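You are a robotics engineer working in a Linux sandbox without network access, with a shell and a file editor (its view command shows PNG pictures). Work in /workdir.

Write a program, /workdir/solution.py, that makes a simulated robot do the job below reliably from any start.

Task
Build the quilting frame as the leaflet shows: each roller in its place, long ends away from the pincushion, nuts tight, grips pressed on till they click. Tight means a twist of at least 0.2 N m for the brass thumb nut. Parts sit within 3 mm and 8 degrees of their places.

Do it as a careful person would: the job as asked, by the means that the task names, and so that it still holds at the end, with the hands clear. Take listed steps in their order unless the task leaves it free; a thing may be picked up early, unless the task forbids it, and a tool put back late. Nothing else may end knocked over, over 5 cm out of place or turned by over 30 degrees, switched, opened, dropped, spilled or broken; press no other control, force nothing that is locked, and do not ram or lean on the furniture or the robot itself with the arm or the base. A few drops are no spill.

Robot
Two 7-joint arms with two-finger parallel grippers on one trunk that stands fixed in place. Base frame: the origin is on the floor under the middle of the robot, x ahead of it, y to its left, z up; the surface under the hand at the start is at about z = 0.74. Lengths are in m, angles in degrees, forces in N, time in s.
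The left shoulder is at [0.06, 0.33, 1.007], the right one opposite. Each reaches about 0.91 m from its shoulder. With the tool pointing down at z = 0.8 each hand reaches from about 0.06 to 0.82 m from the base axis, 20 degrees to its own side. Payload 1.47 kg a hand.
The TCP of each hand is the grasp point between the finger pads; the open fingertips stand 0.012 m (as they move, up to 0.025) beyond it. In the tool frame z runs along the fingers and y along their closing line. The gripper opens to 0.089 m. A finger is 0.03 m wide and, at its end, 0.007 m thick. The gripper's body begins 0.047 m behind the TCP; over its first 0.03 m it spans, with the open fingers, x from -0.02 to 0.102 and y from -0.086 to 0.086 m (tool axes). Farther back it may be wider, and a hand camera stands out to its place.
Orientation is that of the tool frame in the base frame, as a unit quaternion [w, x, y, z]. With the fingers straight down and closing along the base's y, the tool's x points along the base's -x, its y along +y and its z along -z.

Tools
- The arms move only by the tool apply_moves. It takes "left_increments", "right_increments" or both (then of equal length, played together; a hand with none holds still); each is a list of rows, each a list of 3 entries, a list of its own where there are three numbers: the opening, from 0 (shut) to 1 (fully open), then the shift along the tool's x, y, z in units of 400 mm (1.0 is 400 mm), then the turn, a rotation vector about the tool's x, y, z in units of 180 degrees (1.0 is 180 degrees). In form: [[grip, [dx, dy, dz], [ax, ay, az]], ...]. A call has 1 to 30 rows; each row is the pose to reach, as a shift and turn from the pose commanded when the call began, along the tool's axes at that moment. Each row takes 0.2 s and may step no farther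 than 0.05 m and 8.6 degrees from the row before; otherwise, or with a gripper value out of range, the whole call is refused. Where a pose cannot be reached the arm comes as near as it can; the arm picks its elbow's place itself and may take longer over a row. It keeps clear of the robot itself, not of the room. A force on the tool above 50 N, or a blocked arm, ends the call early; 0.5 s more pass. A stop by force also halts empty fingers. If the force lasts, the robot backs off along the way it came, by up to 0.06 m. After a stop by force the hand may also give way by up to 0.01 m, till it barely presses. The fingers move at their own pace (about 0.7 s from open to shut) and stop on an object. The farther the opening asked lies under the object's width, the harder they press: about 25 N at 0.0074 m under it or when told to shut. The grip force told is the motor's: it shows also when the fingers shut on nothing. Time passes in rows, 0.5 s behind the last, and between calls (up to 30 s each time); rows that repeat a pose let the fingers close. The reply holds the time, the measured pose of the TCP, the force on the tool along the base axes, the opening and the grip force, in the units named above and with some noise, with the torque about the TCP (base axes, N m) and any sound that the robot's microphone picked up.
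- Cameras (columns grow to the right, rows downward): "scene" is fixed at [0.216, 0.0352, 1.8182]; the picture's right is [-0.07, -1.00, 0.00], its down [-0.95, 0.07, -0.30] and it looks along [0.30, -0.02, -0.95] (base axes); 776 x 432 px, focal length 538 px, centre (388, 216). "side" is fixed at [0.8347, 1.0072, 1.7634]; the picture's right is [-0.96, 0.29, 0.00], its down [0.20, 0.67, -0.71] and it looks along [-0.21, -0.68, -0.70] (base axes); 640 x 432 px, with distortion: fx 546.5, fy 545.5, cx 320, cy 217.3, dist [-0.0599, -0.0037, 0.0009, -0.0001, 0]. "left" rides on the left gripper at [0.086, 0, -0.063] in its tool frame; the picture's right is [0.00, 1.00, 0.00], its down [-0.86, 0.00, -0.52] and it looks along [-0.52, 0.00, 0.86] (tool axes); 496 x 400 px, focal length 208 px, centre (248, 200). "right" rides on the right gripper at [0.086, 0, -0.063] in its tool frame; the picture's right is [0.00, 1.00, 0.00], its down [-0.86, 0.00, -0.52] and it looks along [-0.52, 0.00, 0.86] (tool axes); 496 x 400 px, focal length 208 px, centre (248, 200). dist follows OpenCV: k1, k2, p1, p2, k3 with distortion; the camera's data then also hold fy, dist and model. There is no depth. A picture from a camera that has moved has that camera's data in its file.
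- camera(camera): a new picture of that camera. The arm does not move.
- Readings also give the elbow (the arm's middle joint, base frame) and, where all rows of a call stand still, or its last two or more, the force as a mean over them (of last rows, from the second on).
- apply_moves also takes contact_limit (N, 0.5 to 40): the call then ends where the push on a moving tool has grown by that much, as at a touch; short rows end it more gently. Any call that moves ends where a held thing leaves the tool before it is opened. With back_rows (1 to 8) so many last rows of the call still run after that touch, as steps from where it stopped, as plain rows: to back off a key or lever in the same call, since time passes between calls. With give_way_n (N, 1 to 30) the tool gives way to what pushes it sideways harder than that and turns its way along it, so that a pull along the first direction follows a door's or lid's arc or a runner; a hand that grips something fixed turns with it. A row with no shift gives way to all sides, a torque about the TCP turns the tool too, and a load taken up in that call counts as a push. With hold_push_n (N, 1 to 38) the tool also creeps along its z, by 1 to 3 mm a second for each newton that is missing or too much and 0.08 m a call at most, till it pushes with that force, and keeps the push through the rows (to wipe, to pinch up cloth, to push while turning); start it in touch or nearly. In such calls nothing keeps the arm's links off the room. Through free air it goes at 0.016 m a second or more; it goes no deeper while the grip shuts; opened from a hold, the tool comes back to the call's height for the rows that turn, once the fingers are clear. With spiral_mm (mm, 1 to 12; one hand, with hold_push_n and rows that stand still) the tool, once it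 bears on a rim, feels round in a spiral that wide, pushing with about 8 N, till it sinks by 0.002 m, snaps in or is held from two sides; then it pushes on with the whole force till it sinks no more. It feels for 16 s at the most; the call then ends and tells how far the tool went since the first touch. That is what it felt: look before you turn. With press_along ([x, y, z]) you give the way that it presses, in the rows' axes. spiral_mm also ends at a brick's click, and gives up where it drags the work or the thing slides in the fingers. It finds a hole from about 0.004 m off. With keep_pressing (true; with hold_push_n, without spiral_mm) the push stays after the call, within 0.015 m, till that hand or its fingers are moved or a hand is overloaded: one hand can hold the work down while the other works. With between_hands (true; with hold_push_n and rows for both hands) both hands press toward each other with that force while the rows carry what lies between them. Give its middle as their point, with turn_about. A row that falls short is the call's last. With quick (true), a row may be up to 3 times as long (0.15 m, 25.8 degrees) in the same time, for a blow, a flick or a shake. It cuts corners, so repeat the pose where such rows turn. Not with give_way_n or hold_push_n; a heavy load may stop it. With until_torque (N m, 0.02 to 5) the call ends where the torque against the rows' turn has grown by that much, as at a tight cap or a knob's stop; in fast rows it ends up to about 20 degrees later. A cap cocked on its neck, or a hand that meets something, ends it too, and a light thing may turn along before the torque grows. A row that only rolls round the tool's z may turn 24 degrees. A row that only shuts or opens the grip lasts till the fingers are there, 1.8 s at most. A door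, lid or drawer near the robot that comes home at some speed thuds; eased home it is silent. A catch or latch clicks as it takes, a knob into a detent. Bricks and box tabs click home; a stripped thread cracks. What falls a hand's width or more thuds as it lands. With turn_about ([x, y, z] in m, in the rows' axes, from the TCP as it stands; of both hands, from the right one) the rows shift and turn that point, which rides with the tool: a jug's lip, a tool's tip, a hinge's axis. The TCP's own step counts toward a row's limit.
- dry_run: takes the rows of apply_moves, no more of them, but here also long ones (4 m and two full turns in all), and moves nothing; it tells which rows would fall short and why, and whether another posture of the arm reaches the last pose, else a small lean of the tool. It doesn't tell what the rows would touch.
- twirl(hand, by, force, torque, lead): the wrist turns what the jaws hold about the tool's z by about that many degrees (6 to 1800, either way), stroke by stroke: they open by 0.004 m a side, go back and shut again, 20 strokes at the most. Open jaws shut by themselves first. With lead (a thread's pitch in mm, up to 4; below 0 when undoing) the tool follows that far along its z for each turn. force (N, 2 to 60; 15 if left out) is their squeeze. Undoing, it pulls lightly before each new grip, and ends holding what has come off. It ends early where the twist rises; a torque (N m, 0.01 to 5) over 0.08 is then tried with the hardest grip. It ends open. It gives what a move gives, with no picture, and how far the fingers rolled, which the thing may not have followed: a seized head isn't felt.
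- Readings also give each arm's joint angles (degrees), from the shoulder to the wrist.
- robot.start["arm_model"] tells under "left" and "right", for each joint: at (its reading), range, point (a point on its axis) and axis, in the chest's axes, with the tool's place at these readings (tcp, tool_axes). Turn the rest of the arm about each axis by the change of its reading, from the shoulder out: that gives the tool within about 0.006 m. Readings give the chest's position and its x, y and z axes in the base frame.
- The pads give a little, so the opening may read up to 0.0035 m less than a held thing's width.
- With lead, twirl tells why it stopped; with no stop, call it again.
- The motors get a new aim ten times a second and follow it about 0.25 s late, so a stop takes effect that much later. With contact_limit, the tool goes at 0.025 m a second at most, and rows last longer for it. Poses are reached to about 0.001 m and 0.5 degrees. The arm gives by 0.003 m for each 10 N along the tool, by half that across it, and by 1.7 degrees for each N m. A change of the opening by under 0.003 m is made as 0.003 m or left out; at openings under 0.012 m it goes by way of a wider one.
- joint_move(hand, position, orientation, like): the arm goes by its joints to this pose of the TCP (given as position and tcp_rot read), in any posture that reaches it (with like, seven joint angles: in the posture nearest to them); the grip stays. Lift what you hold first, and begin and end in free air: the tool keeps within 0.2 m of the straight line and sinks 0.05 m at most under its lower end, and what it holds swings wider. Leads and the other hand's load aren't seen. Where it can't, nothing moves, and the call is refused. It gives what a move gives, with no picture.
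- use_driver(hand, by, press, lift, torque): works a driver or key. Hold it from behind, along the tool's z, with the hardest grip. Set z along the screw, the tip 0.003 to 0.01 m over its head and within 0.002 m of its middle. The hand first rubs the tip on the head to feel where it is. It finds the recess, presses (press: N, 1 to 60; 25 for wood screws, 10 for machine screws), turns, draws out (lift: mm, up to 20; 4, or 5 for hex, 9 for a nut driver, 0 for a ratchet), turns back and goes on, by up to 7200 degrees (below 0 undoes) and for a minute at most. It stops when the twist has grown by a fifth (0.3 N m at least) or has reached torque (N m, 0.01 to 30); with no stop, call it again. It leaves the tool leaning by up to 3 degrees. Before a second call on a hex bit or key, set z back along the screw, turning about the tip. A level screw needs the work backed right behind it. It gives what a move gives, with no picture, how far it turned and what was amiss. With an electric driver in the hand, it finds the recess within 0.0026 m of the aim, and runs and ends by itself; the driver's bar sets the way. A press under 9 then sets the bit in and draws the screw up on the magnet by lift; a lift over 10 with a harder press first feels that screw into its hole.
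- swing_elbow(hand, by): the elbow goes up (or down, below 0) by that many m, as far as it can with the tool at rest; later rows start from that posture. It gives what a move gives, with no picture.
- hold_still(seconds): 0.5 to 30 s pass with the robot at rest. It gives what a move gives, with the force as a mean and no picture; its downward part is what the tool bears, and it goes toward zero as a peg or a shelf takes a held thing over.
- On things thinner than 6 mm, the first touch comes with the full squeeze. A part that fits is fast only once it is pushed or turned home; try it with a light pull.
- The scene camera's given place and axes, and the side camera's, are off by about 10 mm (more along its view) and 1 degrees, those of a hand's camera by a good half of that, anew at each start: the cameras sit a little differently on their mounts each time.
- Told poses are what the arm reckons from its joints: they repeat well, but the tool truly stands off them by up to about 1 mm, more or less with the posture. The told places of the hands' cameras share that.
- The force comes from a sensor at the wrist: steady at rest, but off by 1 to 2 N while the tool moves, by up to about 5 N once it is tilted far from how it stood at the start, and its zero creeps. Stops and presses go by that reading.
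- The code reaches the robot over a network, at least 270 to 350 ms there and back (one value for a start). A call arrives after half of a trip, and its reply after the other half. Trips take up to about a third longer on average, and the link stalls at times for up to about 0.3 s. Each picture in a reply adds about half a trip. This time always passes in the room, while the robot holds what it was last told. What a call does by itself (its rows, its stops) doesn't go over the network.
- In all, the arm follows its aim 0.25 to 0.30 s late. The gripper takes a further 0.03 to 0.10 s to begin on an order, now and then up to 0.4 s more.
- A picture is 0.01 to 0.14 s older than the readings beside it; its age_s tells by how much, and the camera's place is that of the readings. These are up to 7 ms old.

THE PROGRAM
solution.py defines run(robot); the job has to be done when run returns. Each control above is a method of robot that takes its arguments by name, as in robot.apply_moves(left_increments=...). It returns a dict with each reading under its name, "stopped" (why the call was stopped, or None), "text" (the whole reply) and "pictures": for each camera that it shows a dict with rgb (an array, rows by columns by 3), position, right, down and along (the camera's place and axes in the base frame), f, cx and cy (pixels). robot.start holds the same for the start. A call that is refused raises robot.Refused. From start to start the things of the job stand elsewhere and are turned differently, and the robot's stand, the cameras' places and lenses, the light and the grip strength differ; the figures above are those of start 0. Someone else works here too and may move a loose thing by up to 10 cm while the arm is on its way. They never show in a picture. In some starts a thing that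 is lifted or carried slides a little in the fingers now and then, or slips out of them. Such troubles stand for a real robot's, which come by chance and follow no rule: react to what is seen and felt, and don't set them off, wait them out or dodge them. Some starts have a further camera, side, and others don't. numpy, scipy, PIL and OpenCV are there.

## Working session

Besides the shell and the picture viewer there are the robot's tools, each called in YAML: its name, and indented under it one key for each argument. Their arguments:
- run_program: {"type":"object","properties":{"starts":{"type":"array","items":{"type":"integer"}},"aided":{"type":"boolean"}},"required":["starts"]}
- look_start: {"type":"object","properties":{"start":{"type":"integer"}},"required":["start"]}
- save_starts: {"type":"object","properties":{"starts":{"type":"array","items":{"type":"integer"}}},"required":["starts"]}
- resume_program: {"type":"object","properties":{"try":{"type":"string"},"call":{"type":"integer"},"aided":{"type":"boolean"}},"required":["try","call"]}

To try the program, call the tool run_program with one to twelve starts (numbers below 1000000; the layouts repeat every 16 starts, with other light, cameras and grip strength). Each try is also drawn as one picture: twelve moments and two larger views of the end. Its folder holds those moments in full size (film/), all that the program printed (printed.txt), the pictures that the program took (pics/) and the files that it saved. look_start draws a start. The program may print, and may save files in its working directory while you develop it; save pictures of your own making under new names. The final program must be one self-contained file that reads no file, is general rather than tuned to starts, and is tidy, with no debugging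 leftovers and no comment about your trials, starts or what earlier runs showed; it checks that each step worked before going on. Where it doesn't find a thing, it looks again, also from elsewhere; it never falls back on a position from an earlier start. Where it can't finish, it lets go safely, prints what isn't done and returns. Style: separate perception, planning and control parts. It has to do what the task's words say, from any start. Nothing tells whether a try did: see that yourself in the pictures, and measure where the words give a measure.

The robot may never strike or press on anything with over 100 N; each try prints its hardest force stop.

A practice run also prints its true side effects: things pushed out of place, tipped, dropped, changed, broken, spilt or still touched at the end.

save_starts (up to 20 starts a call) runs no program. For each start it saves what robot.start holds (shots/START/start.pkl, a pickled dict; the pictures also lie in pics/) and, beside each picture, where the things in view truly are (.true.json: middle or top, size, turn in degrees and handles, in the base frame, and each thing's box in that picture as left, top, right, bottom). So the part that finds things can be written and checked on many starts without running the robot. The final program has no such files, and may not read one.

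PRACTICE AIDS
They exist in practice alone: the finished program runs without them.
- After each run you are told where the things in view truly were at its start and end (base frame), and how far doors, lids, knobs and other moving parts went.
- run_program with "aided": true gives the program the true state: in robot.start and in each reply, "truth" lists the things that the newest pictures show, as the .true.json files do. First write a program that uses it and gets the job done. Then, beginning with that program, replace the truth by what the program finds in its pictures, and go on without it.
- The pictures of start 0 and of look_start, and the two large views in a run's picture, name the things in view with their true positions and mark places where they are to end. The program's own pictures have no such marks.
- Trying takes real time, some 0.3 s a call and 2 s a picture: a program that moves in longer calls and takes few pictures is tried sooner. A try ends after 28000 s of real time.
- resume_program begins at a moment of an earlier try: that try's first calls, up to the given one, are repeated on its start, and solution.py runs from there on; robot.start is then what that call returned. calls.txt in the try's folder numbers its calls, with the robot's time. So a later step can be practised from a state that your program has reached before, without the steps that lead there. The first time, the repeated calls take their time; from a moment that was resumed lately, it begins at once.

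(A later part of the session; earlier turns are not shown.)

```bash
cd /workdir; cat src/3_perception.py; sed -n 305,352p src/8_job.py
```

```text
# ======================================================================================
# Perception
# ======================================================================================

@dataclass
class Mount:
    """How a camera sits on its hand, and how the place that its pictures tell differs from the design."""
    pose: np.ndarray = field(default_factory=DESIGN_MOUNT.copy)  # the true one, in the tool's frame
    on_hand: np.ndarray = field(default_factory=ORIGIN.copy)  # the part of the difference that turns with the hand
    in_room: np.ndarray = field(default_factory=ORIGIN.copy)  # the part that does not

    def tool(self, picture):
        """The tool's pose when a picture was taken."""
        axes = np.c_[picture["right"], picture["down"], picture["along"]]
        tool = make_pose(picture["position"], Rotation.from_matrix(axes).as_matrix()) @ inverse(DESIGN_MOUNT)
        return shifted(tool, -tool[:3, :3] @ self.on_hand - self.in_room)


class View:
    """A picture of a hand camera, with the true place of that camera."""

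    def __init__(self, picture, mount, opening, side=None):
        self.tool = mount.tool(picture)
        self.focal = picture["f"]
        self.centre = np.array([picture["cx"], picture["cy"]]) - 0.5
        self.rgb = np.asarray(picture["rgb"], np.float32)
        self.smooth = cv2.GaussianBlur(self.rgb, (0, 0), 0.6)
        self.opening, self.side = opening, side
        self.pose = self.tool @ mount.pose
        self.eye = self.pose[:3, 3]
        self.fingers = self.silhouette(finger_solids(opening) + [HOUSING], self.tool)

    def in_camera(self, points):
        return (points - self.eye) @ self.pose[:3, :3]

    def project(self, points):
        p = self.in_camera(points)
        return self.centre + self.focal * p[..., :2] / np.maximum(p[..., 2:], 0.005)

    def rays(self, pixels):
        p = (np.asarray(pixels, float) - self.centre) / self.focal
        return np.concatenate([p, np.ones_like(p[..., :1])], -1) @ self.pose[:3, :3].T

    def on_level(self, pixels, z):
        """Where the rays of pixels meet the level plane at a height."""
        rays = self.rays(pixels)
        return self.eye + rays * (z - self.eye[2]) / np.minimum(rays[..., 2:], -0.05)

    def on_mat_level(self):
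        """For every pixel the point that it shows if that lies as high as the mat."""
        return np.float32(self.on_level(np.moveaxis(np.mgrid[:self.rgb.shape[0], :self.rgb.shape[1]][::-1], 0, -1), MAT))

    def inside(self, pixels, border=2):
        return np.all((pixels > border) & (pixels < np.array(self.rgb.shape[1::-1]) - 1 - border), -1)

    def silhouette(self, solids, pose):
        mask = np.zeros(self.rgb.shape[:2], np.uint8)
        for solid in solids:
            pixels = np.clip(self.project(carry(pose, solid.corners)), -3000, 3000)
            cv2.fillConvexPoly(mask, cv2.convexHull(np.round(pixels * 8).astype(np.int32)), 1, shift=3)
        return mask.astype(bool)

    def clear_of_hand(self, points, skin=-0.0008):
        """Whether each point lies in the picture and is not hidden by the fingers."""
        to_tool = inverse(self.tool)
        eye, local = carry(to_tool, self.eye), carry(to_tool, points)
        clear = self.inside(self.project(points), 3) & (self.in_camera(points)[:, 2] > 0.02)
        for solid in finger_solids(self.opening) + [HOUSING]:
            clear &= ~solid.hides(eye, local, skin)
        return clear

    def normals(self, points, tangents):
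        """The pixels of edge points and the directions across the edges there."""
        pixels = self.project(points)
        along = unit(self.project(points + 1e-4 * tangents) - pixels)
        return pixels, np.stack([-along[..., 1], along[..., 0]], -1)

    def find_edges(self, pixels, normals, reach):
        """For each pixel the offset along its normal to the best edge, and that edge's contrast."""
        steps = np.arange(-reach - 1.5, reach + 1.6, 0.5)
        profile = 0
        for aside in (-0.8, 0, 0.8):
            at = (pixels + aside * normals[:, ::-1] * (1, -1))[:, None] + normals[:, None] * steps[:, None]
            at = at.astype(np.float32)
            profile = profile + cv2.remap(self.smooth, at[..., 0], at[..., 1], cv2.INTER_CUBIC, borderMode=cv2.BORDER_REPLICATE) / 3
        contrast = np.linalg.norm(profile[:, 4:] - profile[:, :-4], axis=2) / np.sqrt(3)
        before, here, after, steps = contrast[:, :-2], contrast[:, 1:-1], contrast[:, 2:], steps[3:-3]
        merit = ((here >= before) & (here > after)) * np.sqrt(here) * np.exp(-0.5 * (steps / reach) ** 2)
        rows, best = np.arange(len(pixels)), merit.argmax(1)
        a, b, c = before[rows, best], here[rows, best], after[rows, best]
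        offsets = steps[best] + 0.25 * np.clip((c - a) / np.maximum(2 * b - a - c, 1e-6), -1, 1)
        return offsets, np.where(merit[rows, best] > 0, b, 0)


MIN_CONTRAST = 5.0


def edge_rows(view, points, pixels, normals, about):
    """How each edge point moves across its edge in the picture when its body shifts and turns."""
    depth = view.in_camera(points)[:, 2:]
    slope = (view.focal * normals @ view.pose[:3, :2].T - ((pixels - view.centre) * normals).sum(1, keepdims=True) * view.pose[:3, 2]) / depth
    return np.c_[slope, np.cross(points - about, slope)]


def robust_step(rows, offsets, weights, information, pull, scale):
    """The shift and turn that best explain the edges' offsets, with a prior and outliers set aside."""
    step = np.zeros(6)
    for softness in (3 * scale, 1.5 * scale, scale, scale):
        w = weights / (1 + ((offsets - rows @ step) / softness) ** 2) ** 2
        normal = (rows.T * w) @ rows + information
        step = np.linalg.solve(normal, (rows.T * w) @ offsets + information @ pull)
    return step


def apply_step(pose, step, about):
    return shifted(turned(pose, cv2.Rodrigues(step[3:])[0], about), step[:3])


def visible_edges(view, shape, pose, others=()):
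    points, tangents = shape.outline(carry(inverse(pose), view.eye))
    points, tangents = carry(pose, points), tangents @ pose[:3, :3].T
    seen = view.clear_of_hand(points)
    for other, other_pose in others:
        to_other = inverse(other_pose)
        seen &= ~other.hides(carry(to_other, view.eye), carry(to_other, points), -0.0005)
    return points[seen], tangents[seen]


@dataclass
class Fit:
    pose: np.ndarray
    support: float  # the share of the visible outline that lies on edges in the pictures
    count: int  # how many outline points were visible


def fit_shape(views, shape, pose, spread, reaches=(6, 3, 2, 1.5), axes=np.eye(3), others=(), prior=None):
    """Moves a shape till its outline lies on the pictures' edges.

    spread tells how far off the prior pose may be, along the given axes (m) and about them (degrees).
    others are (shape, pose) pairs that may hide it.
    """
    prior = pose if prior is None else prior
    middle = shape.middle()
    frame = np.kron(np.eye(2), axes)
    information = frame @ np.diag(np.r_[spread[:3], np.radians(spread[3:])] ** -2.0) @ frame.T
    support, count = 0.0, 0
    for reach in reaches:
        about, found = carry(pose, middle), []
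        for view in views:
            points, tangents = visible_edges(view, shape, pose, others)
            if len(points):
                pixels, normals = view.normals(points, tangents)
                found.append((edge_rows(view, points, pixels, normals, about), *view.find_edges(pixels, normals, reach)))
        if not found:
            return Fit(pose, 0.0, 0)
        rows, offsets, contrast = (np.concatenate(column) for column in zip(*found))
        pull = np.r_[carry(prior, middle) - about, np.radians(turn_vector(prior[:3, :3] @ pose[:3, :3].T))]
        weights = (contrast > MIN_CONTRAST) * np.minimum(contrast / 20, 1)
        step = robust_step(rows, offsets, weights, information, pull, max(0.7, reach / 2.5))
        pose = apply_step(pose, step, about)
        on_edge = (np.abs(offsets - rows @ step) < 0.9) * np.clip(contrast / MIN_CONTRAST - 0.8, 0, 1)
        support, count = float(on_edge.mean()), len(rows)
    return Fit(pose, support, count)


def camera_on_hand(pictures):
    """Finds a camera's pose in the tool's frame from the outline of the open fingers in a few pictures."""
    brightest = np.max([np.asarray(p["rgb"]) for p in pictures], axis=0)
    mean = np.mean([np.asarray(p["rgb"], np.float32) for p in pictures], axis=0)
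    view = View(dict(pictures[0], rgb=mean), Mount(), FULL_OPENING)
    view.pose, view.eye = DESIGN_MOUNT, DESIGN_MOUNT[:3, 3]
    lines = [(np.multiply(a, (1e-3, s * 1e-3, 1e-3)), np.multiply(b, (1e-3, s * 1e-3, 1e-3)))[::s] for a, b in FINGER_LINES for s in (1, -1)]
    spread = [np.linspace(a, b, max(3, int(norm(b - a) / 0.0008))) for a, b in lines]
    points = np.concatenate(spread)
    tangents = np.concatenate([np.tile(unit(p[-1] - p[0]), (len(p), 1)) for p in spread])

    dark = cv2.GaussianBlur((brightest.max(2) < 75).astype(np.float32), (0, 0), 1.5)
    shifts = np.array(list(itertools.product(np.arange(-0.020, 0.0201, 0.002), repeat=3)))
    pixels, normals = view.normals(points[::4] + shifts[:, None], tangents[::4])
    sides = [cv2.remap(dark, *np.float32(pixels + 3 * s * normals).transpose(2, 0, 1), cv2.INTER_LINEAR) for s in (1, -1)]
    hand = make_pose(shifts[(sides[0] - sides[1]).mean(1).argmax()])

    information = np.diag(np.r_[[0.01] * 3, np.radians([1.0] * 3)] ** -2.0)
    for reach in (6, 5, 4, 3, 2, 2):
        moved = carry(hand, points)
        pixels, normals = view.normals(moved, tangents @ hand[:3, :3].T)
        offsets, contrast = view.find_edges(pixels, normals, reach)
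        rows = edge_rows(view, moved, pixels, normals, view.eye)
        pull = np.r_[view.eye - carry(hand, view.eye), -np.radians(turn_vector(hand[:3, :3]))]
        weights = 10 * view.inside(pixels) * np.clip(contrast / 20 - 0.5, 0, 1)
        step = robust_step(rows, offsets, weights, information, pull, reach / 4)
        hand = apply_step(hand, step, view.eye)
    return inverse(hand) @ DESIGN_MOUNT


def calibrate_mount(pictures):
    """The mount of a camera, from pictures of a hand that is turned in different ways, each with the TCP as it was read."""
    tools = [Mount().tool(picture) for picture in pictures]
    rows = np.concatenate([np.c_[tool[:3, :3], np.eye(3)] for tool in tools])
    differences = np.concatenate([tool[:3, 3] - picture["tcp"] for tool, picture in zip(tools, pictures)])
    information = np.diag(np.repeat([0.02, 0.5], 3) ** 2)  # the noise of a reading over the likely size of each part
    offsets = np.linalg.solve(rows.T @ rows + information, rows.T @ differences)
    return Mount(camera_on_hand(pictures), offsets[:3], offsets[3:])

    def __init__(self, crew, scout):
        self.crew, self.scout, self.scene = crew, scout, crew.scene

    def aim(self, arm, seat):
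        """Sees the held part and its seat in one picture, and gives the tool's pose with the part on the seat."""
        view = arm.look()
        arm.held.pose = held_pose(view, arm.held)
        hiding = [(seat.kind.shape, view.tool @ arm.held.pose)]
        if not self.scene.track_frame(view, hiding):
            raise FrameLost("the base is not where it was")
        return aligned(arm.pose, arm.held, self.scene.locate(view, seat, hiding))

    @staticmethod
    def feel_in(arm, tool, way, entry, depth, pattern):
        """Taps round the aim till the part goes on by a depth, and gives the aim that worked."""
        across = unit(np.cross(np.cross(way, tool[:3, 1]), way))
        along, level = np.cross(way, across), entry
        for a, b in pattern:
            aim = shifted(tool, a * along + b * across)
            back = shifted(arm.pose, (level + 0.0025 - (arm.pose[:3, 3] - tool[:3, 3]) @ way) * way)
            inward = [shifted(aim, d * way) for d in np.arange(level + 0.0025, entry - depth - 0.0014, -0.0015)]
            if not arm.play([back, inward[0]] + inward, contact_limit=2.5):
                return aim
            reached = (arm.pose[:3, 3] - tool[:3, 3]) @ way
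            if reached < entry - depth + 0.002:
                return aim
            pattern.note(reached)
            level = max(reached, entry - 0.002)
        arm.shift(0.015 * way, step=0.005)
        raise Setback(f"the {arm.held.kind.name} does not go on")

    @staticmethod
    def slide_home(arm, tool):
        """Lowers a part that has gone on; where it binds, the hand gives way to the side."""
        for limit in (4, 5, 7, 10):
            free = arm.force
            if not arm.move(tool, step=0.005, contact_limit=limit) or arm.pose[2, 3] - tool[2, 3] < 0.003:
                return
            tool = shifted(tool, np.clip(0.0005 * (arm.force - free), -0.0015, 0.0015) * (1, 1, 0))
        raise Setback(f"the {arm.held.kind.name} binds")

    def lower_on(self, arm, seat, tool):
        """Puts a part on from above and lets it go."""
        kind = seat.kind
        arm.move(make_pose((*tool[:2, 3], arm.pose[2, 3]), tool[:3, :3]), step=0.01)
        if kind in ROLLERS + (PINCUSHION,):
            if arm.move(shifted(tool, (seat.entry + 0.016) * Z), step=0.005, wait=2, contact_limit=4):
```

```bash
cd /workdir; cat src/4_detection.py
```

```text
def mat_grey(view, region):
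    """The colour of the mat: the middle of the nearly neutral pixels in a region of the picture."""
    pixels = view.smooth[region & ~view.fingers]
    tint = np.abs(np.diff(np.log(pixels + 4), axis=1))
    pixels = pixels[(tint[:, 0] < 0.17) & (tint[:, 1] < 0.2) & (pixels[:, 1] > 45)]
    return np.median(pixels, axis=0) if len(pixels) > 300 else np.full(3, 120.0)


def colour_classes(view, grey):
    """For each colour how much of it each pixel has. Colours are taken relative to the mat's grey."""
    levels = np.log((view.smooth + 4) / (grey + 4))
    red, yellow, light = levels[..., 0] - levels[..., 1], levels[..., 1] - levels[..., 2], levels[..., 1]
    neutral = (np.abs(red) < 0.11) & (np.abs(yellow) < 0.15)
    brass = (yellow > 0.6) & (red < 0.55) & (yellow > 1.7 * np.abs(red))
    classes = {
        "grey": neutral & (light > -0.8) & (light < 0.4),
        "white": neutral * np.clip((light - 0.05) / 0.3, 0, 1.5),
        "black": (np.abs(red) < 0.14) * (np.abs(yellow) < 0.2) * np.clip((-light - 0.1) / 0.6, 0, 2),
        "beech": (red > 0.08) & (yellow > red) & ~brass,
        "walnut": (red > 0.11) & (red < 0.55) & (yellow < red) & (yellow > 0.1 * red) & (light < 0.15),
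        "brass": brass | (view.smooth[..., 1] > 243),
        "red": (red > 0.45) & (yellow < 0.4 * red),
        "green": (red < -0.15) & (yellow > 0.13),
        "blue": (red < -0.08) & (yellow < -0.18),
    }
    return {name: np.float32(amount) for name, amount in classes.items()}


def disc(radius):
    return cv2.getStructuringElement(cv2.MORPH_ELLIPSE, (2 * radius + 1,) * 2)


def grown(mask, pixels):
    return cv2.dilate(np.uint8(mask), disc(pixels)).astype(bool)


class Grid:
    """Square cells over a rectangle of the table, x down the rows and y along them."""

    def __init__(self, low, high, cell):
        self.low, self.cell = np.array(low[:2], float), cell
        self.size = np.ceil((np.array(high[:2]) - self.low) / cell).astype(int) + 1

    def points(self, z):
        xy = self.low + self.cell * np.moveaxis(np.mgrid[:self.size[0], :self.size[1]], 0, -1)
        return np.concatenate([xy, np.full(xy.shape[:2] + (1,), z)], -1)

    def cells(self, points):
        index = np.clip(np.rint((points[..., :2] - self.low) / self.cell).astype(int), 0, self.size - 1)
        return index[..., 0], index[..., 1]

    def paint(self, image, corners, value):
        at = (corners[:, 1::-1] - self.low[::-1]) / self.cell
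        cv2.fillConvexPoly(image, cv2.convexHull(np.round(at * 8).astype(np.int32)), value, shift=3)

    def footprint(self, solids, pose):
        mask = np.zeros(self.size, np.uint8)
        for solid in solids:
            self.paint(mask, carry(pose, solid.corners), 1)
        return mask.astype(bool)


def level_map(grid, z, sights):
    """Lays sights on a level plane: +1 speaks for their colour, -1 against it."""
    points, total, weight = grid.points(z), 0, 0
    for sight in sights:
        at = np.float32(np.clip(sight.view.project(points), -9, 9999))
        seen = cv2.remap(np.float32(sight.usable), at, None, cv2.INTER_NEAREST) / ((points - sight.view.eye) ** 2).sum(-1) ** 2
        total, weight = total + seen * (2 * cv2.remap(sight.amount, at, None, cv2.INTER_LINEAR) - 1), weight + seen
    return np.float32(total / np.maximum(weight, 1e-6))


def footprint_peaks(grid, evidence, solids, yaws, rim, count, least):
    """The places and turns at which a footprint has the most evidence inside and the least round it."""
    radius = grid.cell * np.ceil((max(np.linalg.norm(s.corners[:, :2], axis=1).max() for s in solids) + rim) / grid.cell)
    patch, scores = Grid((-radius, -radius), (radius - 1e-9, radius - 1e-9), grid.cell), []
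    for yaw in yaws:
        inner = patch.footprint(solids, make_pose(ORIGIN, turn(Z, yaw)))
        outer = grown(inner, round(rim / grid.cell)) & ~inner
        scores.append(cv2.filter2D(evidence, -1, np.float32(inner / inner.sum() - outer / outer.sum()) / 2, borderType=cv2.BORDER_CONSTANT))
    best, best_yaw, peaks = np.max(scores, axis=0), np.argmax(scores, axis=0), []
    while len(peaks) < count and best.max() > least:
        cell = np.unravel_index(best.argmax(), best.shape)
        peaks.append((grid.low + grid.cell * np.array(cell), yaws[best_yaw[cell]], float(best[cell])))
        best[grown(grid.footprint(solids, make_pose((*peaks[-1][0], 0), turn(Z, peaks[-1][1]))), 2)] = -9
    return peaks


def edge_strength(view):
    """For each pixel how surely an edge runs through it."""
    slopes = np.stack([cv2.Sobel(view.smooth, cv2.CV_32F, *order) for order in ((1, 0), (0, 1))], -1)
    return np.float32(np.clip(np.sqrt((slopes ** 2).sum((-1, -2))) / 50, 0, 1))


def outline_peaks(grid, evidence, outline, yaws, allowed, count):
    """The allowed places, and the turns, at which the points of an outline have the most evidence."""
    radius = grid.cell * np.ceil(np.linalg.norm(outline[:, :2], axis=1).max() / grid.cell)
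    patch, scores = Grid((-radius, -radius), (radius - 1e-9, radius - 1e-9), grid.cell), []
    for yaw in yaws:
        kernel = np.zeros(patch.size, np.float32)
        np.add.at(kernel, patch.cells(outline @ turn(Z, yaw).T), 1 / len(outline))
        scores.append(cv2.filter2D(evidence, -1, kernel, borderType=cv2.BORDER_CONSTANT))
    best, best_yaw = np.where(allowed, np.max(scores, axis=0), -9), np.argmax(scores, axis=0)
    for _ in range(count):
        cell = np.unravel_index(best.argmax(), best.shape)
        yield grid.low + grid.cell * np.array(cell), yaws[best_yaw[cell]]
        cv2.circle(best, (int(cell[1]), int(cell[0])), round(0.012 / grid.cell), -9, -1)


class Sight:
    """How much of one colour each pixel of a view has, and which pixels can be trusted."""

    def __init__(self, view, amount, usable):
        self.view, self.amount, self.usable = view, amount, usable

    def match(self, solids, pose, search=0.0):
        """How much more of the colour lies inside a silhouette than round it, less if much of it is hidden.

        The silhouette is shifted by up to `search` metres; the best shift is told in pixels.
        """
        scale = self.view.focal / max(0.05, self.view.in_camera(pose[:3, 3])[2])
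        rim, slack = max(2, round(0.004 * scale)), round(search * scale)
        mask = self.view.silhouette(solids, pose)
        x, y, w, h = cv2.boundingRect(np.uint8(mask))
        if w * h < 25:
            return 0.0, np.zeros(2)
        inner = np.pad(mask[y:y + h, x:x + w], rim)
        outer = grown(inner, rim) & ~inner
        pad = rim + slack
        corner = np.float32([[1, 0, pad - x], [0, 1, pad - y]])
        usable, amount = (cv2.warpAffine(np.float32(image), corner, (w + 2 * pad, h + 2 * pad)) for image in (self.usable, self.amount))
        seen_in, seen_out, sum_in, sum_out = (cv2.matchTemplate(image, np.float32(region), cv2.TM_CCORR)
                                              for image in (usable, usable * amount) for region in (inner, outer))
        scores = np.minimum(1, sum_in / (seen_in + 5) - sum_out / (seen_out + 5)) * np.minimum(1, 1.5 * seen_in / inner.sum())
        scores -= 0.03 * (np.mgrid[-slack:slack + 1, -slack:slack + 1] ** 2).sum(0) / max(1, slack) ** 2
        return float(scores.max()), np.array(np.unravel_index(scores.argmax(), scores.shape))[::-1] - slack


@dataclass(eq=False)
class Part:
    kind: Kind
    pose: np.ndarray
    score: float = 0.0

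    def middle(self):
        return carry(self.pose, self.kind.middle)


ON_A_LEVEL = np.array([0.010, 0.010, 0.0005, 0.3, 0.3, 10])
ASKEW = np.array([0.010, 0.010, 0.003, 7, 7, 10])
PROPPED = np.array([0.010, 0.010, 0.010, 10, 7, 10])
STILL_THERE, FOUND, SURE = 0.5, 0.55, 0.78  # means of silhouette match and edge support


class Scene:
    """What is known of the mat, the frame, the rollers' rack and the loose parts."""

    def __init__(self):
        self.mat = self.base = self.rack = None
        self.filled = []  # the seats that have their parts
        self.loose = []
        self.misses = []  # the tool's poses in failed tries to take something or to set it down
        self.last_seen = None  # where a part was before it went missing

    def frame(self):
        """The base with everything that has been put on it."""
        shape = Shape().include(BASE, np.eye(4))
        for seat in self.filled:
            shape.include(seat.kind.shape, seat.pose)
        return shape

    def fixtures(self):
        return [(self.frame(), self.base)] + ([] if self.rack is None else [(RACK, self.rack)])

    def over_mat(self, points, border=0.0):
        return np.all(np.abs(carry(inverse(self.mat), points)[..., :2]) < MAT_HALF + border, -1)

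    def over_table(self, points, border=0.0):
        """The table ends a little in front of the mat, and the leaflet stands behind it."""
        local = carry(inverse(self.mat), points)
        return (local[..., 0] > -MAT_HALF[0] - 0.04 - border) & np.all(np.abs(local[..., :2]) < MAT_HALF + (0.1, 0.2), -1)

    def ground(self, points, border=0.0):
        """The height of the table, the mat or the board under each point."""
        over_board = np.all(np.abs(carry(inverse(self.base), points)[..., :2]) < BOARD_HALF + border, -1)
        return np.where(over_board, MAT + BOARD, np.where(self.over_mat(points, border), MAT, TABLE))

    def lies_flat(self, part):
        """Whether a part is sure to lie on one level. One that does not stays askew between the pads."""
        ground = self.ground(carry(part.pose, part.kind.shape.corners()), 0.002)
        even = np.ptp(ground) == 0 or (ground.max() <= MAT and self.over_mat(part.middle(), -0.01))
        return part.kind in ROLLERS or (even and (not part.kind.long or angle_between(part.pose[:3, 2], Z) < 3))

    def colours(self, view):
        if not hasattr(view, "colours"):
            points = view.on_mat_level
            region = np.all(np.abs(points[..., :2] - (0.55, 0)) < (0.18, 0.5), -1) if self.mat is None else self.over_mat(points)
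            view.colours = colour_classes(view, mat_grey(view, region))
        return view.colours

    def find_mat(self, views):
        shape = Shape(0.005).block(*MAT_HALF, MAT - TABLE)
        grid = Grid((0.15, -0.7), (1.05, 0.8), 0.005)
        evidence = level_map(grid, MAT, [Sight(v, self.colours(v)["grey"], ~v.fingers) for v in views])
        evidence = cv2.morphologyEx(evidence, cv2.MORPH_CLOSE, np.ones((3, 11)))
        peaks = footprint_peaks(grid, evidence, shape.solids, range(-9, 10, 3), 0.025, 1, 0.2)
        for xy, yaw, _ in peaks:
            shape.edges = shape.edges[shape.edges[:, 0, 2] > MAT - TABLE - 1e-6]
            self.mat = fit_shape(views, shape, make_pose((*xy, TABLE), turn(Z, yaw)), ON_A_LEVEL, (6, 4, 3)).pose
        return bool(peaks)

    def grid(self, cell):
        return Grid(self.mat[:2, 3] - MAT_HALF - (0.08, 0.2), self.mat[:2, 3] + MAT_HALF + (0.1, 0.2), cell)

    def find_base(self, views):
        """Finds the board as the place where the mat does not show, and its way round by the studs and the ring."""
        grid, frame = self.grid(0.005), self.frame()
        sights = [Sight(v, 1 - self.colours(v)["grey"], ~v.fingers & self.over_mat(v.on_mat_level, -0.003)) for v in views]
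        peaks = footprint_peaks(grid, level_map(grid, MAT + BOARD / 2, sights), BASE.solids[:1], range(0, 180, 4), 0.02, 2, 0.2)
        fits = [fit_shape(views, frame, make_pose((*xy, MAT), turn(Z, yaw + half)), ON_A_LEVEL, (10, 6, 4, 3, 2))
                for xy, yaw, _ in peaks for half in (0, 180)]
        best = max(fits, key=lambda fit: fit.support, default=None)
        if best is None or best.support < 0.35:
            return False
        self.base = best.pose
        return True

    def covered(self, view, parts):
        """The pixels that show the hand, what stands on the board, or one of some parts."""
        covered = view.fingers | view.silhouette(self.frame().solids[1:] + [RING], self.base)
        for part in parts:
            covered |= view.silhouette(part.kind.shape.solids, part.pose)
        return covered

    def sight(self, view, kind, others):
        """A view's evidence for a kind of part, less the hand, the other things and backgrounds of its colour."""
        covered, points, amount = self.covered(view, others), view.on_mat_level, self.colours(view)[kind.colour]
        alike = np.zeros_like(covered)
        if kind.colour in ("black", "white", "walnut"):
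            alike = ~self.over_table(points, -0.003)
        if kind.colour == "beech":
            alike = ~self.over_mat(points, -0.003) | grown(view.silhouette(BASE.solids[:1], self.base), 1)
            if self.rack is not None:
                alike |= view.silhouette(RACK.solids, self.rack)
        return Sight(view, amount, ~covered & ~(alike & (amount > 0.3)))

    def forget_moved(self, view, held=None):
        """Strikes off the loose parts that a view should show and does not."""
        things = self.loose + ([Part(held.kind, view.tool @ held.pose)] if held else [])
        silhouettes = {part: view.silhouette(part.kind.shape.solids, part.pose) for part in things}
        cover, sights = np.sum(list(silhouettes.values()), axis=0), {}
        for part in list(self.loose):
            solids = part.kind.shape.solids[part.kind.coloured]
            if norm(view.eye - part.middle()) > 0.36 or not view.clear_of_hand(carry(part.pose, solids[0].corners)).all():
                continue
            if part.kind not in sights:
                sights[part.kind] = self.sight(view, part.kind, [])
            sight = Sight(view, sights[part.kind].amount, sights[part.kind].usable & (cover == silhouettes[part]))
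            if sight.usable[silhouettes[part]].mean() > 0.7 and sight.match(solids, part.pose, 0.004)[0] < 0.3:
                self.loose.remove(part)

    def track_frame(self, view, hiding=()):
        """Follows the frame, which slides a little as it is worked on. Tells whether it was seen."""
        frame, spread = self.frame(), np.array([0.008, 0.008, 0.0002, 0.05, 0.05, 3])
        fit = fit_shape([view], frame, self.base, spread, (5, 3, 2, 1.5), others=hiding)
        if fit.support < 0.6:
            starts = [shifted(self.base, turn(Z, angle) @ X * 0.009) for angle in range(0, 360, 60)]
            fit = max([fit] + [fit_shape([view], frame, start, spread, (7, 4, 3, 2, 1.5), others=hiding) for start in starts], key=lambda f: f.support)
        if fit.support < 0.4 or fit.count < 60:
            return False
        self.base = make_pose((*fit.pose[:2, 3], MAT), turn(Z, heading(fit.pose[:3, 0])))
        return True

    def locate(self, view, seat, hiding):
        """The pose of a seat, by its landmark."""
        spread = np.array([0.0015, 0.0015, 0.0001, 0.02, 0.02, 0.5])
        axes = np.eye(3)
        if seat.kind is GRIPS:
            spread, axes = np.array([0.001, 0.0015, 0.0005, 0.02, 0.02, 0.02]), self.base[:3, :3]
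        fit = fit_shape([view], seat.landmark, self.base, spread, (2.5, 2, 1.5, 1.5), axes, hiding)
        return (fit.pose if fit.support > 0.4 and fit.count > 8 else self.base) @ seat.pose

    def height_over_seat(self, view, seat):
        """How far short of its seat a part is, or None if it is not there."""
        pose = self.base @ seat.pose
        spread = np.array([0.001, 0.001, 0.004, 0.5, 1.5, 0.5])
        if seat.kind is NUTS:  # it may sit cocked on the start of the thread
            spread = np.array([0.0015, 0.0015, 0.004, 6, 6, 0.5])
        fits = [fit_shape([view], seat.kind.shape, shifted(pose, rise * pose[:3, 2]), spread, (3, 2, 1.5, 1.5), pose[:3, :3], self.fixtures())
                for rise in (0, 0.006, 0.012)]
        best = max(fits, key=lambda fit: fit.support)
        if best.support > 0.4 and best.count > 15:
            return carry(inverse(pose), best.pose[:3, 3])[2]
        if seat.kind is NUTS and self.sight(view, NUTS, []).match(NUTS.shape.solids, shifted(pose, NUT_START * Z), 0.004)[0] > 0.5:
            return NUT_START
        return None

    def missing(self, kind):
        return kind.count - sum(thing.kind.upright is kind for thing in self.filled + self.loose)

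    def misses_near(self, point):
        return sum(norm(miss[:2, 3] - point[:2]) < 0.035 for miss in self.misses)

    def add_part(self, part, least):
        """Takes up a part that shows well enough and is not one that is known already."""
        new = part and part.score > least and all(norm(part.middle() - other.middle()) > 0.015 for other in self.loose)
        self.loose += [part] if new else []
        return new

    def find_parts(self, views, kinds=KINDS):
        """Looks for the parts that are not accounted for."""
        grid = self.grid(0.003)
        for kind in kinds:
            if self.missing(kind) <= 0:
                continue
            solids = kind.shape.solids[kind.coloured]
            z = MAT + kind.rests[0].lift + kind.middle[2] - kind.shape.corners()[:, 2].min()
            evidence = level_map(grid, z, [self.sight(view, kind, self.loose) for view in views])
            yaws = range(0, 180, 4) if kind.long else [0]
            for xy, yaw, _ in footprint_peaks(grid, evidence, solids, yaws, 0.008, self.missing(kind) + 3, 0.2):
                point = np.array([*xy, z])
                for chosen in best_views(views, carry(make_pose(point - kind.middle, turn(Z, yaw)), solids[0].corners)):
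                    if self.missing(kind) <= 0 or self.add_part(Examination(self, chosen, kind, point, self.loose).best(yaw), FOUND):
                        break
            rollers = [part for part in self.loose if part.kind in ROLLERS]
            if self.rack is None and len(rollers) == 3:
                self.rack = make_pose(np.mean([part.middle() for part in rollers], axis=0), rollers[0].pose[:3, :3])

    def find_by_outline(self, view, kind):
        """Looks for a long part by its edges: on the table or the board its colour does not set it off."""
        centre, found = view.on_level(view.centre, MAT), []
        grid, colour = Grid(centre - 0.25, centre + 0.25, 0.002), self.colours(view)[kind.colour] * ~self.covered(view, self.loose)
        edges = Sight(view, edge_strength(view) * grown(colour, 2), ~grown(view.fingers, 3))
        for rest, ground in itertools.product(kind.rests[:2], (TABLE, MAT + BOARD)):
            lying = fallen_over(kind, rest.roll)
            points = lying.shape.edges[:, 0]
            top = points[points[:, 2] > points[:, 2].max() - 1e-6]
            allowed = (np.abs(self.ground(grid.points(0)) - ground) < 0.01) & self.over_table(grid.points(0))
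            for xy, yaw in outline_peaks(grid, level_map(grid, ground + top[0, 2], [edges]), top, np.arange(0, rest.period, 3), allowed, 3):
                guess = Part(lying, make_pose((*xy, ground), turn(Z, yaw)))
                part = Examination(self, [view], kind, guess.middle(), self.loose).confirm(guess)
                if part and colour[view.silhouette(lying.shape.solids, part.pose)].mean() > 0.7:
                    found.append(replace(part, score=part.score - rest.handicap))
        self.add_part(max(found, key=lambda part: part.score, default=None), 0.6)


class Examination:
    """Compares some views with the ways in which a kind of part may lie near a point."""

    def __init__(self, scene, views, kind, point, others):
        self.scene, self.views, self.kind, self.point = scene, views, kind, point
        self.sights = [scene.sight(view, kind, others) for view in views]
        near = [part for part in others if norm(part.middle() - point) < 0.06 + 0.1 * (kind.long + part.kind.long)]
        self.hiding = scene.fixtures() + [(part.kind.shape, part.pose) for part in near]

    def settled(self, kind, rest, yaw, point):
        """The pose in which a part rests with its middle on the first view's ray through a point."""
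        eye, rotation = self.views[0].eye, turn(Z, yaw) @ rest.rotation
        offsets = (np.r_[kind.shape.corners(), kind.shape.edges[::3, 0]] - kind.middle) @ rotation.T
        for _ in range(2):
            ground = self.scene.ground(point + offsets, -0.004)
            if not kind.long:  # too short to lean on the board
                ground = np.minimum(ground, max(MAT, self.scene.ground(point)))
            z = (ground - offsets[:, 2]).max() + rest.lift
            point = eye + (point - eye) * (z - eye[2]) / (point[2] - eye[2])
        return make_pose(point - rotation @ kind.middle, rotation)

    def guess(self, rest, yaw):
        """The part at a pose where its silhouette covers its colour, scored by how well it does."""
        view, kind = self.views[0], fallen_over(self.kind, rest.roll)
        solids, pose = kind.shape.solids[kind.coloured], self.settled(kind, rest, yaw, self.point)
        score, shift = self.sights[0].match(solids, pose, 0.012)
        middle = carry(pose, kind.middle)
        pose = self.settled(kind, rest, yaw, view.on_level(view.project(middle) + shift, middle[2]))
        return Part(kind, pose, np.mean([score] + [sight.match(solids, pose, 0.002)[0] for sight in self.sights[1:]]))

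    def fitted(self, part, spread, handicap=0.0, least_match=0.0):
        """The part moved onto the pictures' edges, with its score; None if too little of it shows."""
        kind = part.kind
        fit = fit_shape(self.views, kind.shape, part.pose, spread, (4, 3, 2, 1.5, 1.5), others=self.hiding)
        match = np.mean([sight.match(kind.shape.solids[kind.coloured], fit.pose)[0] for sight in self.sights])
        return Part(kind, fit.pose, (fit.support + max(match, least_match)) / 2 - handicap) if fit.count > 15 else None

    def confirm(self, part):
        """A part, fitted from where it is thought to lie. Its edges will do if a shadow spoils its colour."""
        level = np.abs(part.pose[2, :3]).max() > np.cos(np.radians(1.5))
        return self.fitted(part, ON_A_LEVEL if level else ASKEW, 0.02, 0.55)

    def as_resting(self, rest, guess):
        """A guess, fitted; None if what is seen rules that way of lying out."""
        kind = guess.kind
        uneven = not rest.lift and np.ptp(self.scene.ground(carry(guess.pose, kind.shape.solids[0].corners))) > 0
        if guess.score < 0.25 or (rest.at_step and not uneven):
            return None
        spread = PROPPED if rest.propped else ASKEW if uneven and (kind.long or rest.period) else ON_A_LEVEL
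        part = self.fitted(guess, spread, rest.handicap)
        if part and rest.mark and fit_shape(self.views, rest.mark, part.pose, ON_A_LEVEL / 10, (2, 1.5)).support < 0.7:
            return None
        return None if part and rest.at_step and angle_between(part.pose[:3, 2], Z) < 13 else part

    def likeliest(self, rests, yaw, count):
        """Fits of so many of the best guesses for some ways of lying."""
        step = 180 if self.kind.long else 22.5
        guesses = [(rest, self.guess(rest, yaw + angle)) for rest in rests for angle in np.arange(0, max(1, rest.period), step)]
        guesses.sort(key=lambda guess: -guess[1].score)
        return list(filter(None, (self.as_resting(*guess) for guess in guesses[:count])))

    def best(self, yaw, known=None):
        """The part as it fits the pictures best, or None."""
        found = [part for rest in self.kind.rests for part in self.likeliest([rest], yaw, 3)]
        if known:
            found += filter(None, [self.confirm(known)])
        if self.kind.long and found and max(part.score for part in found) < SURE:
            found += self.likeliest(propped_rests(self.kind), yaw, 6)
        best = max(found, key=lambda part: part.score, default=None)
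        return self.pointed(best, known) if best and self.kind in ROLLERS else best

    def pointed(self, roller, known):
        """A roller, turned end for end if it lies the other way round. Its two ways fit its outline nearly alike."""
        expected = 0.2 * known.pose[:3, 0] @ roller.pose[:3, 0] if known else 0
        return roller if long_end_evidence(self.views, roller.pose) + expected >= 0 else replace(roller, pose=roller.pose @ END_FOR_END)


def long_end_evidence(views, pose):
    """Above zero if a roller's long end lies where its pose has it, below zero if at the other end.

    Just past the short end's length a picture is either as streaked as on the axle or as plain as farther out.
    """
    evidence = 0.0
    for view, way in itertools.product(views, (1, -1)):
        axis = way * pose[:3, 0]
        end = pose[:3, 3] + SHORT_END * axis
        ray = unit(end - view.eye)
        across = np.cross(ray, axis)
        bulge = 0.004 * abs(ray @ axis) / norm(across)  # of the end's face in a slanting view
        stretches = np.add.outer((-0.012, 0.003 + bulge / 2, 0.018 + bulge), np.linspace(0, 0.008, 7))
        points = end + stretches.reshape(-1, 1, 1) * axis + np.linspace(-0.008, 0.008, 17)[:, None] * unit(across)
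        if norm(across) > 0.6 and norm(end - view.eye) < 0.45 and view.clear_of_hand(points.reshape(-1, 3)).all():
            profiles = cv2.remap(view.smooth, np.float32(view.project(points)), None, cv2.INTER_LINEAR).reshape(3, 7, 17, 3).mean(1)
            on_axle, in_doubt, beyond = np.sqrt((np.diff(profiles, axis=1) ** 2).mean((1, 2)))
            if on_axle > beyond:
                evidence += way * (2 * in_doubt - on_axle - beyond) / (on_axle - beyond + 3)
    return evidence


def best_views(views, points):
    """For each camera its one or two nearest views that show some points, the camera with the nearest first."""
    shown = sorted(((norm(v.eye - points.mean(0)) / share ** 2, k) for k, v in enumerate(views)
                    if (share := v.clear_of_hand(points).mean()) > 0.5))
    by_camera = {}
    for _, k in shown:
        by_camera.setdefault(views[k].side, []).append(views[k])
    return [chosen[:2] for chosen in by_camera.values()]


def held_pose(view, held):
    """The pose of a held part in the tool's frame. It may have slid down or tipped between the pads.

    The fingers hide much of a small part, so its picture counts no more than where it was taken.
    """
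    kind, pose, axes = held.kind, view.tool @ held.pose, view.tool[:3, :3]
    bite = carry(view.tool, (tip_length(kind.width) - kind.depth) * Z)
    down = -Z if axes[2, 2] < -0.7 else axes[:, 2]
    spread = np.array([0.0015, 0.0004, 0.0004, 0.3, 1.5, 0.3] if kind.long else [0.0005, 0.0003, 0.0001, 0.1, 0.1, 0.1])
    found = []
    for slide, tip in itertools.product((0, 0.004, 0.008, 0.013), (0, -5, 5, -11, 11) if kind.long else (0,)):
        start = shifted(turned(pose, turn(axes[:, 1], tip), bite), slide * down)
        fit = fit_shape([view], kind.shape, start, spread, (3, 2, 1.5, 1.5), axes)
        found.append((fit.support - 0.12 * bool(slide or tip), between(start, fit.pose, 1 if kind.long else 0.5)))
    return inverse(view.tool) @ max(found, key=lambda option: option[0])[1]


def locate_nut(views, guess, height_spread):
    """The foot of a nut that sits on its stud."""
    fit = fit_shape(views, NUTS.shape, make_pose(guess), np.array([0.003, 0.003, height_spread, 0.1, 0.1, 0.1]), (5, 3, 2, 1.5, 1.5))
    return fit.pose[:3, 3] if fit.support > 0.4 else guess
```

```bash
cd /workdir; cat src/5_kinematics.py src/7_arm.py
```

```text
# ======================================================================================
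# Planning
# ======================================================================================

def spin_y(a):
    c, s, o = np.cos(a), np.sin(a), np.zeros_like(a)
    return np.moveaxis(np.array([[c, o, s], [o, o + 1, o], [-s, o, c]]), (0, 1), (-2, -1))


def spin_z(a):
    c, s, o = np.cos(a), np.sin(a), np.zeros_like(a)
    return np.moveaxis(np.array([[c, -s, o], [s, c, o], [o, o, o + 1]]), (0, 1), (-2, -1))


def tilt_of(tool):
    """How far the fingers lean from straight down; above 0 the camera rises."""
    return float(np.degrees(np.arctan2(tool[2, 0], -tool[2, 2])))


def tool_rotation(toward, tilt=0):
    """Fingers down, the camera on the side of a heading, and the fingers leaning that way by tilt."""
    return turn(Z, toward) @ turn(Y, -tilt) @ np.diag([1.0, -1, -1])


class Kinematics:
    """One arm: its joints turn about z, y, z, y, z, y, z of an arm that stands straight up."""

    def __init__(self, start, side):
        model = start["arm_model"][side]
        self.outward = 1 if side == "left" else -1
        self.limits = np.array(model["range"])
        points, axes = np.array(model["point"] + [model["tcp"]]), unit(model["axis"])
        tool = np.array(model["tool_axes"]).T
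        for k, reading in enumerate(model["at"]):
            back = turn(axes[k], -reading)
            points[k:], axes[k:], tool = (points[k:] - points[k]) @ back.T + points[k], axes[k:] @ back.T, back @ tool
        self.signs = np.round(axes[:, 1] + axes[:, 2])
        self.shoulder = points[0] + start["chest position"]
        self.upper, self.fore, self.hand = (points[[3, 5, 7]] - points[[0, 3, 5]]) * (1, 0, 1)
        self.flange = np.round(tool)

    def _frames(self, joints):
        q = np.moveaxis(np.radians(joints) * self.signs, -1, 0)
        upper = spin_z(q[0]) @ spin_y(q[1]) @ spin_z(q[2])
        fore = upper @ spin_y(q[3])
        hand = fore @ spin_z(q[4]) @ spin_y(q[5])
        elbow = self.shoulder + upper @ self.upper
        return elbow, fore, elbow + fore @ self.fore, hand, spin_z(q[6])

    def forward(self, joints):
        _, _, wrist, hand, roll = self._frames(joints)
        return make_pose(wrist + hand @ self.hand, hand @ roll @ self.flange)

    def spheres(self, joints):
        """Centres and radii of balls that cover the arm from the shoulder out; the last two are the hand."""
        elbow, fore, wrist, hand, _ = self._frames(joints)
        side, along, tcp = self.outward * fore[..., 1], fore[..., 2], wrist + hand @ self.hand
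        centres = [(self.shoulder + elbow) / 2, elbow, elbow + 0.075 * side, wrist - 0.24 * along + 0.05 * side,
                   wrist - 0.13 * along, wrist + 0.04 * hand[..., 1], wrist - 0.04 * hand[..., 1],
                   wrist + hand @ (self.hand * X), tcp - 0.15 * hand[..., 2], tcp - 0.06 * hand[..., 2]]
        return np.stack(centres, -2), np.array([0.070, 0.065, 0.055, 0.055, 0.055, 0.052, 0.052, 0.055, 0.075, 0.100])

    def postures(self, pose, margin=5):
        """Joint angles that reach a pose, for steps of the last joint."""
        roll = np.radians(np.arange(-170.0, 170.1, 2))
        hand = pose[:3, :3] @ self.flange.T @ spin_z(-roll)
        span = pose[:3, 3] - hand @ self.hand - self.shoulder
        a, b = norm(self.upper), norm(self.fore)
        bend = ((span ** 2).sum(1) - a * a - b * b) / (2 * a * b)
        ok = np.abs(bend) < np.cos(np.radians(14))
        roll, hand, span = roll[ok], hand[ok], span[ok]
        elbow = np.arccos(bend[ok]) + np.arctan2(*self.upper[::2]) - np.arctan2(*self.fore[::2])
        in_fore = spin_y(-elbow) @ self.upper + self.fore
        line = unit(span)
        cos_b, sin_b = unit(in_fore)[:, 2:], np.abs(unit(in_fore)[:, :1])
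        skew = (hand[..., 1] * line).sum(1, keepdims=True)
        first = unit(hand[..., 1] - skew * line)
        cos_s = -cos_b * skew / np.maximum(sin_b * np.sqrt(np.maximum(1 - skew ** 2, 0)), 1e-9)
        sin_s = np.sqrt(np.maximum(1 - cos_s ** 2, 0))
        found = []
        for side in (1, -1):
            z = cos_b * line + sin_b * (cos_s * first + side * sin_s * np.cross(line, first))
            x = (span - in_fore[:, 2:] * z) / in_fore[:, :1]
            fore = np.stack([x, np.cross(z, x), z], -1)
            u, w = fore @ spin_y(-elbow), fore.transpose(0, 2, 1) @ hand
            for s in (1, -1):
                q = [np.arctan2(s * u[:, 1, 2], s * u[:, 0, 2]), s * np.arccos(np.clip(u[:, 2, 2], -1, 1)),
                     np.arctan2(s * u[:, 2, 1], -s * u[:, 2, 0]), elbow,
                     np.arctan2(-w[:, 0, 1], w[:, 1, 1]), np.arctan2(-w[:, 2, 0], w[:, 2, 2]), roll]
                found.append(np.degrees(q).T[np.abs(cos_s[:, 0]) < 1] * self.signs)
        found = np.concatenate(found)
        return found[np.all((found > self.limits[:, 0] + margin) & (found < self.limits[:, 1] - margin), 1)]


# ======================================================================================
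# Control
# ======================================================================================

class Setback(Exception):
    """A step did not work; it may be tried again."""
    gravity = 1  # how much of the patience with a step it uses up


class Refusal(Setback):
    """The robot would not make a move."""


class Slip(Setback):
    """A part has left the hand at a point."""

    def __init__(self, message, point):
        super().__init__(message)
        self.point = point


class FrameLost(Setback):
    """The frame does not show where it was."""


class Impasse(Setback):
    """No part for a step can be found and taken."""
    gravity = 5


class Arm:
    """Moves one arm and keeps its latest readings."""

    def __init__(self, robot, side):
        self.robot, self.side = robot, side
        self.kinematics = Kinematics(robot.start, side)
        self.mount = Mount()
        self.asked_opening = FULL_OPENING
        self.held = None  # the part in the hand, with its pose in the tool's frame
        self.other = None
        self.engaged = False  # whether it has to stay where it is while the other arm works
        self.refused = []  # postures that the robot would not go to
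        self.read(robot.start)
        self.home = self.joints
        self.free_force = self.force  # what the sensor read when the hand was last in free air

    def read(self, reply):
        def own(name):
            return np.array(reply[f"{self.side}_{name}"])

        self.tcp = own("position")  # as measured; the pose is the commanded one wherever that is known
        self.pose = make_pose(self.tcp, Rotation.from_quat(np.roll(own("tcp_rot"), -1)).as_matrix())
        self.joints, self.opening = own("joint angles"), float(own("opening"))
        self.force, self.torque = own("ft_force"), own("torque")
        self.heard = " ".join(line for line in reply["text"].splitlines() if line.startswith("heard"))

    def call(self, control, **arguments):
        """Runs a control of the robot and tells why it was stopped, if it was."""
        try:
            reply = getattr(self.robot, control)(**arguments)
        except self.robot.Refused as refusal:
            raise Refusal(f"the {self.side} arm refused a move: {refusal}") from refusal
        self.read(reply)
        if reply["stopped"]:
            self.other.read(reply)
        if self.held and self.opening < self.held.kind.width - 0.007:
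            lost, self.held = self.held, None
            raise Slip(f"the {lost.kind.name} slipped out of the {self.side} hand", carry(self.pose, lost.middle()))
        return reply["stopped"]

    def load_points(self):
        return carry(self.held.pose, part_points(self.held.kind)) if self.held else np.zeros((0, 3))

    def row(self, pose, opening):
        step = inverse(self.pose) @ pose
        return [float(np.clip(opening / FULL_OPENING, 0, 1)), (step[:3, 3] / 0.4).tolist(), (turn_vector(step[:3, :3]) / 180).tolist()]

    def send(self, poses, **options):
        return self.call("apply_moves", **{f"{self.side}_increments": [self.row(pose, self.asked_opening) for pose in poses]}, **options)

    def play(self, poses, opening=None, **options):
        """Plays one row for each pose. Tells whether it ended at a touch or a twist; any other stop is a setback."""
        self.asked_opening = self.asked_opening if opening is None else opening
        for k in range(0, len(poses), 30):
            start, rows = self.pose, poses[k:k + 30]
            stopped = self.send(rows, **options)
            if stopped and "row's line" in stopped:
                self.pose = nearest_on_way([start] + rows, self.pose[:3, 3])
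            if stopped and "contact_limit" not in options and not ("until_torque" in options and "torque" in stopped):
                raise Setback(f"the {self.side} arm was {stopped}")
            if stopped:
                return True
            if gap(self.pose, rows[-1])[0] > 0.012:
                raise Setback(f"the {self.side} arm fell short")
            self.pose = rows[-1]
        return False

    def move(self, *targets, step=0.025, wait=0, **options):
        """Goes straight from pose to pose, by a step a row at most, and then waits for so many rows."""
        poses = []
        for start, target in zip((self.pose,) + targets, targets):
            distance, angle = gap(start, target)
            count = max(1, int(np.ceil(max(distance / step, angle / 7))))
            poses += [between(start, target, (k + 1) / count) for k in range(count)]
        return self.play(poses + poses[-1:] * wait, **options)

    def shift(self, by, **options):
        return self.move(shifted(self.pose, by), **options)

    def set_opening(self, opening):
        self.play([self.pose] * 2, opening)

    def press(self, way, force):
        """Pushes against a way with a force and takes the push back again. Tells whether something clicked."""
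        idle = self.force
        self.send([self.pose] * 15, hold_push_n=force, press_along=(self.pose[:3, :3].T @ -way).tolist())
        clicked = "snap" in self.heard or "click" in self.heard
        for _ in range(6):
            push = (self.force - idle) @ way
            if push > 2:
                self.send([shifted(self.pose, 0.0007 * push * share * way) for share in (0.33, 0.67, 1, 1)])
        return clicked

    def wipe(self, by, force):
        """Goes sideways while it presses down with a force."""
        rows = [shifted(self.pose, share * by) for share in np.r_[0, 0, 0, np.linspace(0, 1, 9)]]
        self.send(rows, hold_push_n=force, press_along=(self.pose[:3, :3].T @ -Z).tolist())

    def let_go(self, way=Z):
        """Opens a little and draws back."""
        self.held = None
        self.set_opening(self.opening + 0.006)
        self.shift(0.03 * way, step=0.01, wait=2)

    def loosen(self):
        """Opens the fingers a little if they squeeze something that is not theirs to carry."""
        if not self.held and self.opening > self.asked_opening + 0.003:
            self.set_opening(self.opening + 0.008)

    def rise(self):
        """Goes straight up till the hand and its load can pass over everything. A load that is stuck is let go."""
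        start, above = self.pose, travel_pose(self.pose, self.load_points())
        if above[2, 3] < start[2, 3] + 0.002:
            return
        first = shifted(start, min(0.006, above[2, 3] - start[2, 3]) * Z)
        if not self.held:
            self.move(first, above)
        elif self.move(first, wait=2) or self.free_force[2] - self.force[2] > 5 or self.move(above, step=0.005, contact_limit=5):
            self.shift(-0.002 * Z)
            self.let_go()
            self.rise()

    def joint_move(self, joints, pose):
        quaternion = np.roll(Rotation.from_matrix(pose[:3, :3]).as_quat(), 1)
        return self.call("joint_move", hand=self.side, position=pose[:3, 3].tolist(), orientation=quaternion.tolist(), like=joints.tolist())

    def swing_to(self, joints, pose=None, halvings=2):
        """Goes to a posture by the joints, in shorter swings if need be, and back again if something is in the way."""
        before = self.joints, self.pose
        pose = self.kinematics.forward(joints) if pose is None else pose
        try:
            stopped = self.joint_move(joints, pose)
        except Refusal:
            if not halvings:
                raise
            self.swing_to((self.joints + joints) / 2, None, halvings - 1)
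            return self.swing_to(joints, pose, halvings - 1)
        if stopped:
            self.joint_move(*before)
        if stopped or gap(self.pose, pose)[0] > 0.012:
            raise Setback(f"the {self.side} arm did not arrive: {stopped}")
        self.pose, self.free_force = pose, self.force

    def picture(self):
        return dict(self.robot.camera(camera=self.side)["pictures"][self.side], tcp=self.tcp)

    def look(self):
        view = View(self.picture(), self.mount, self.opening, self.side)
        self.pose = view.tool
        return view
```

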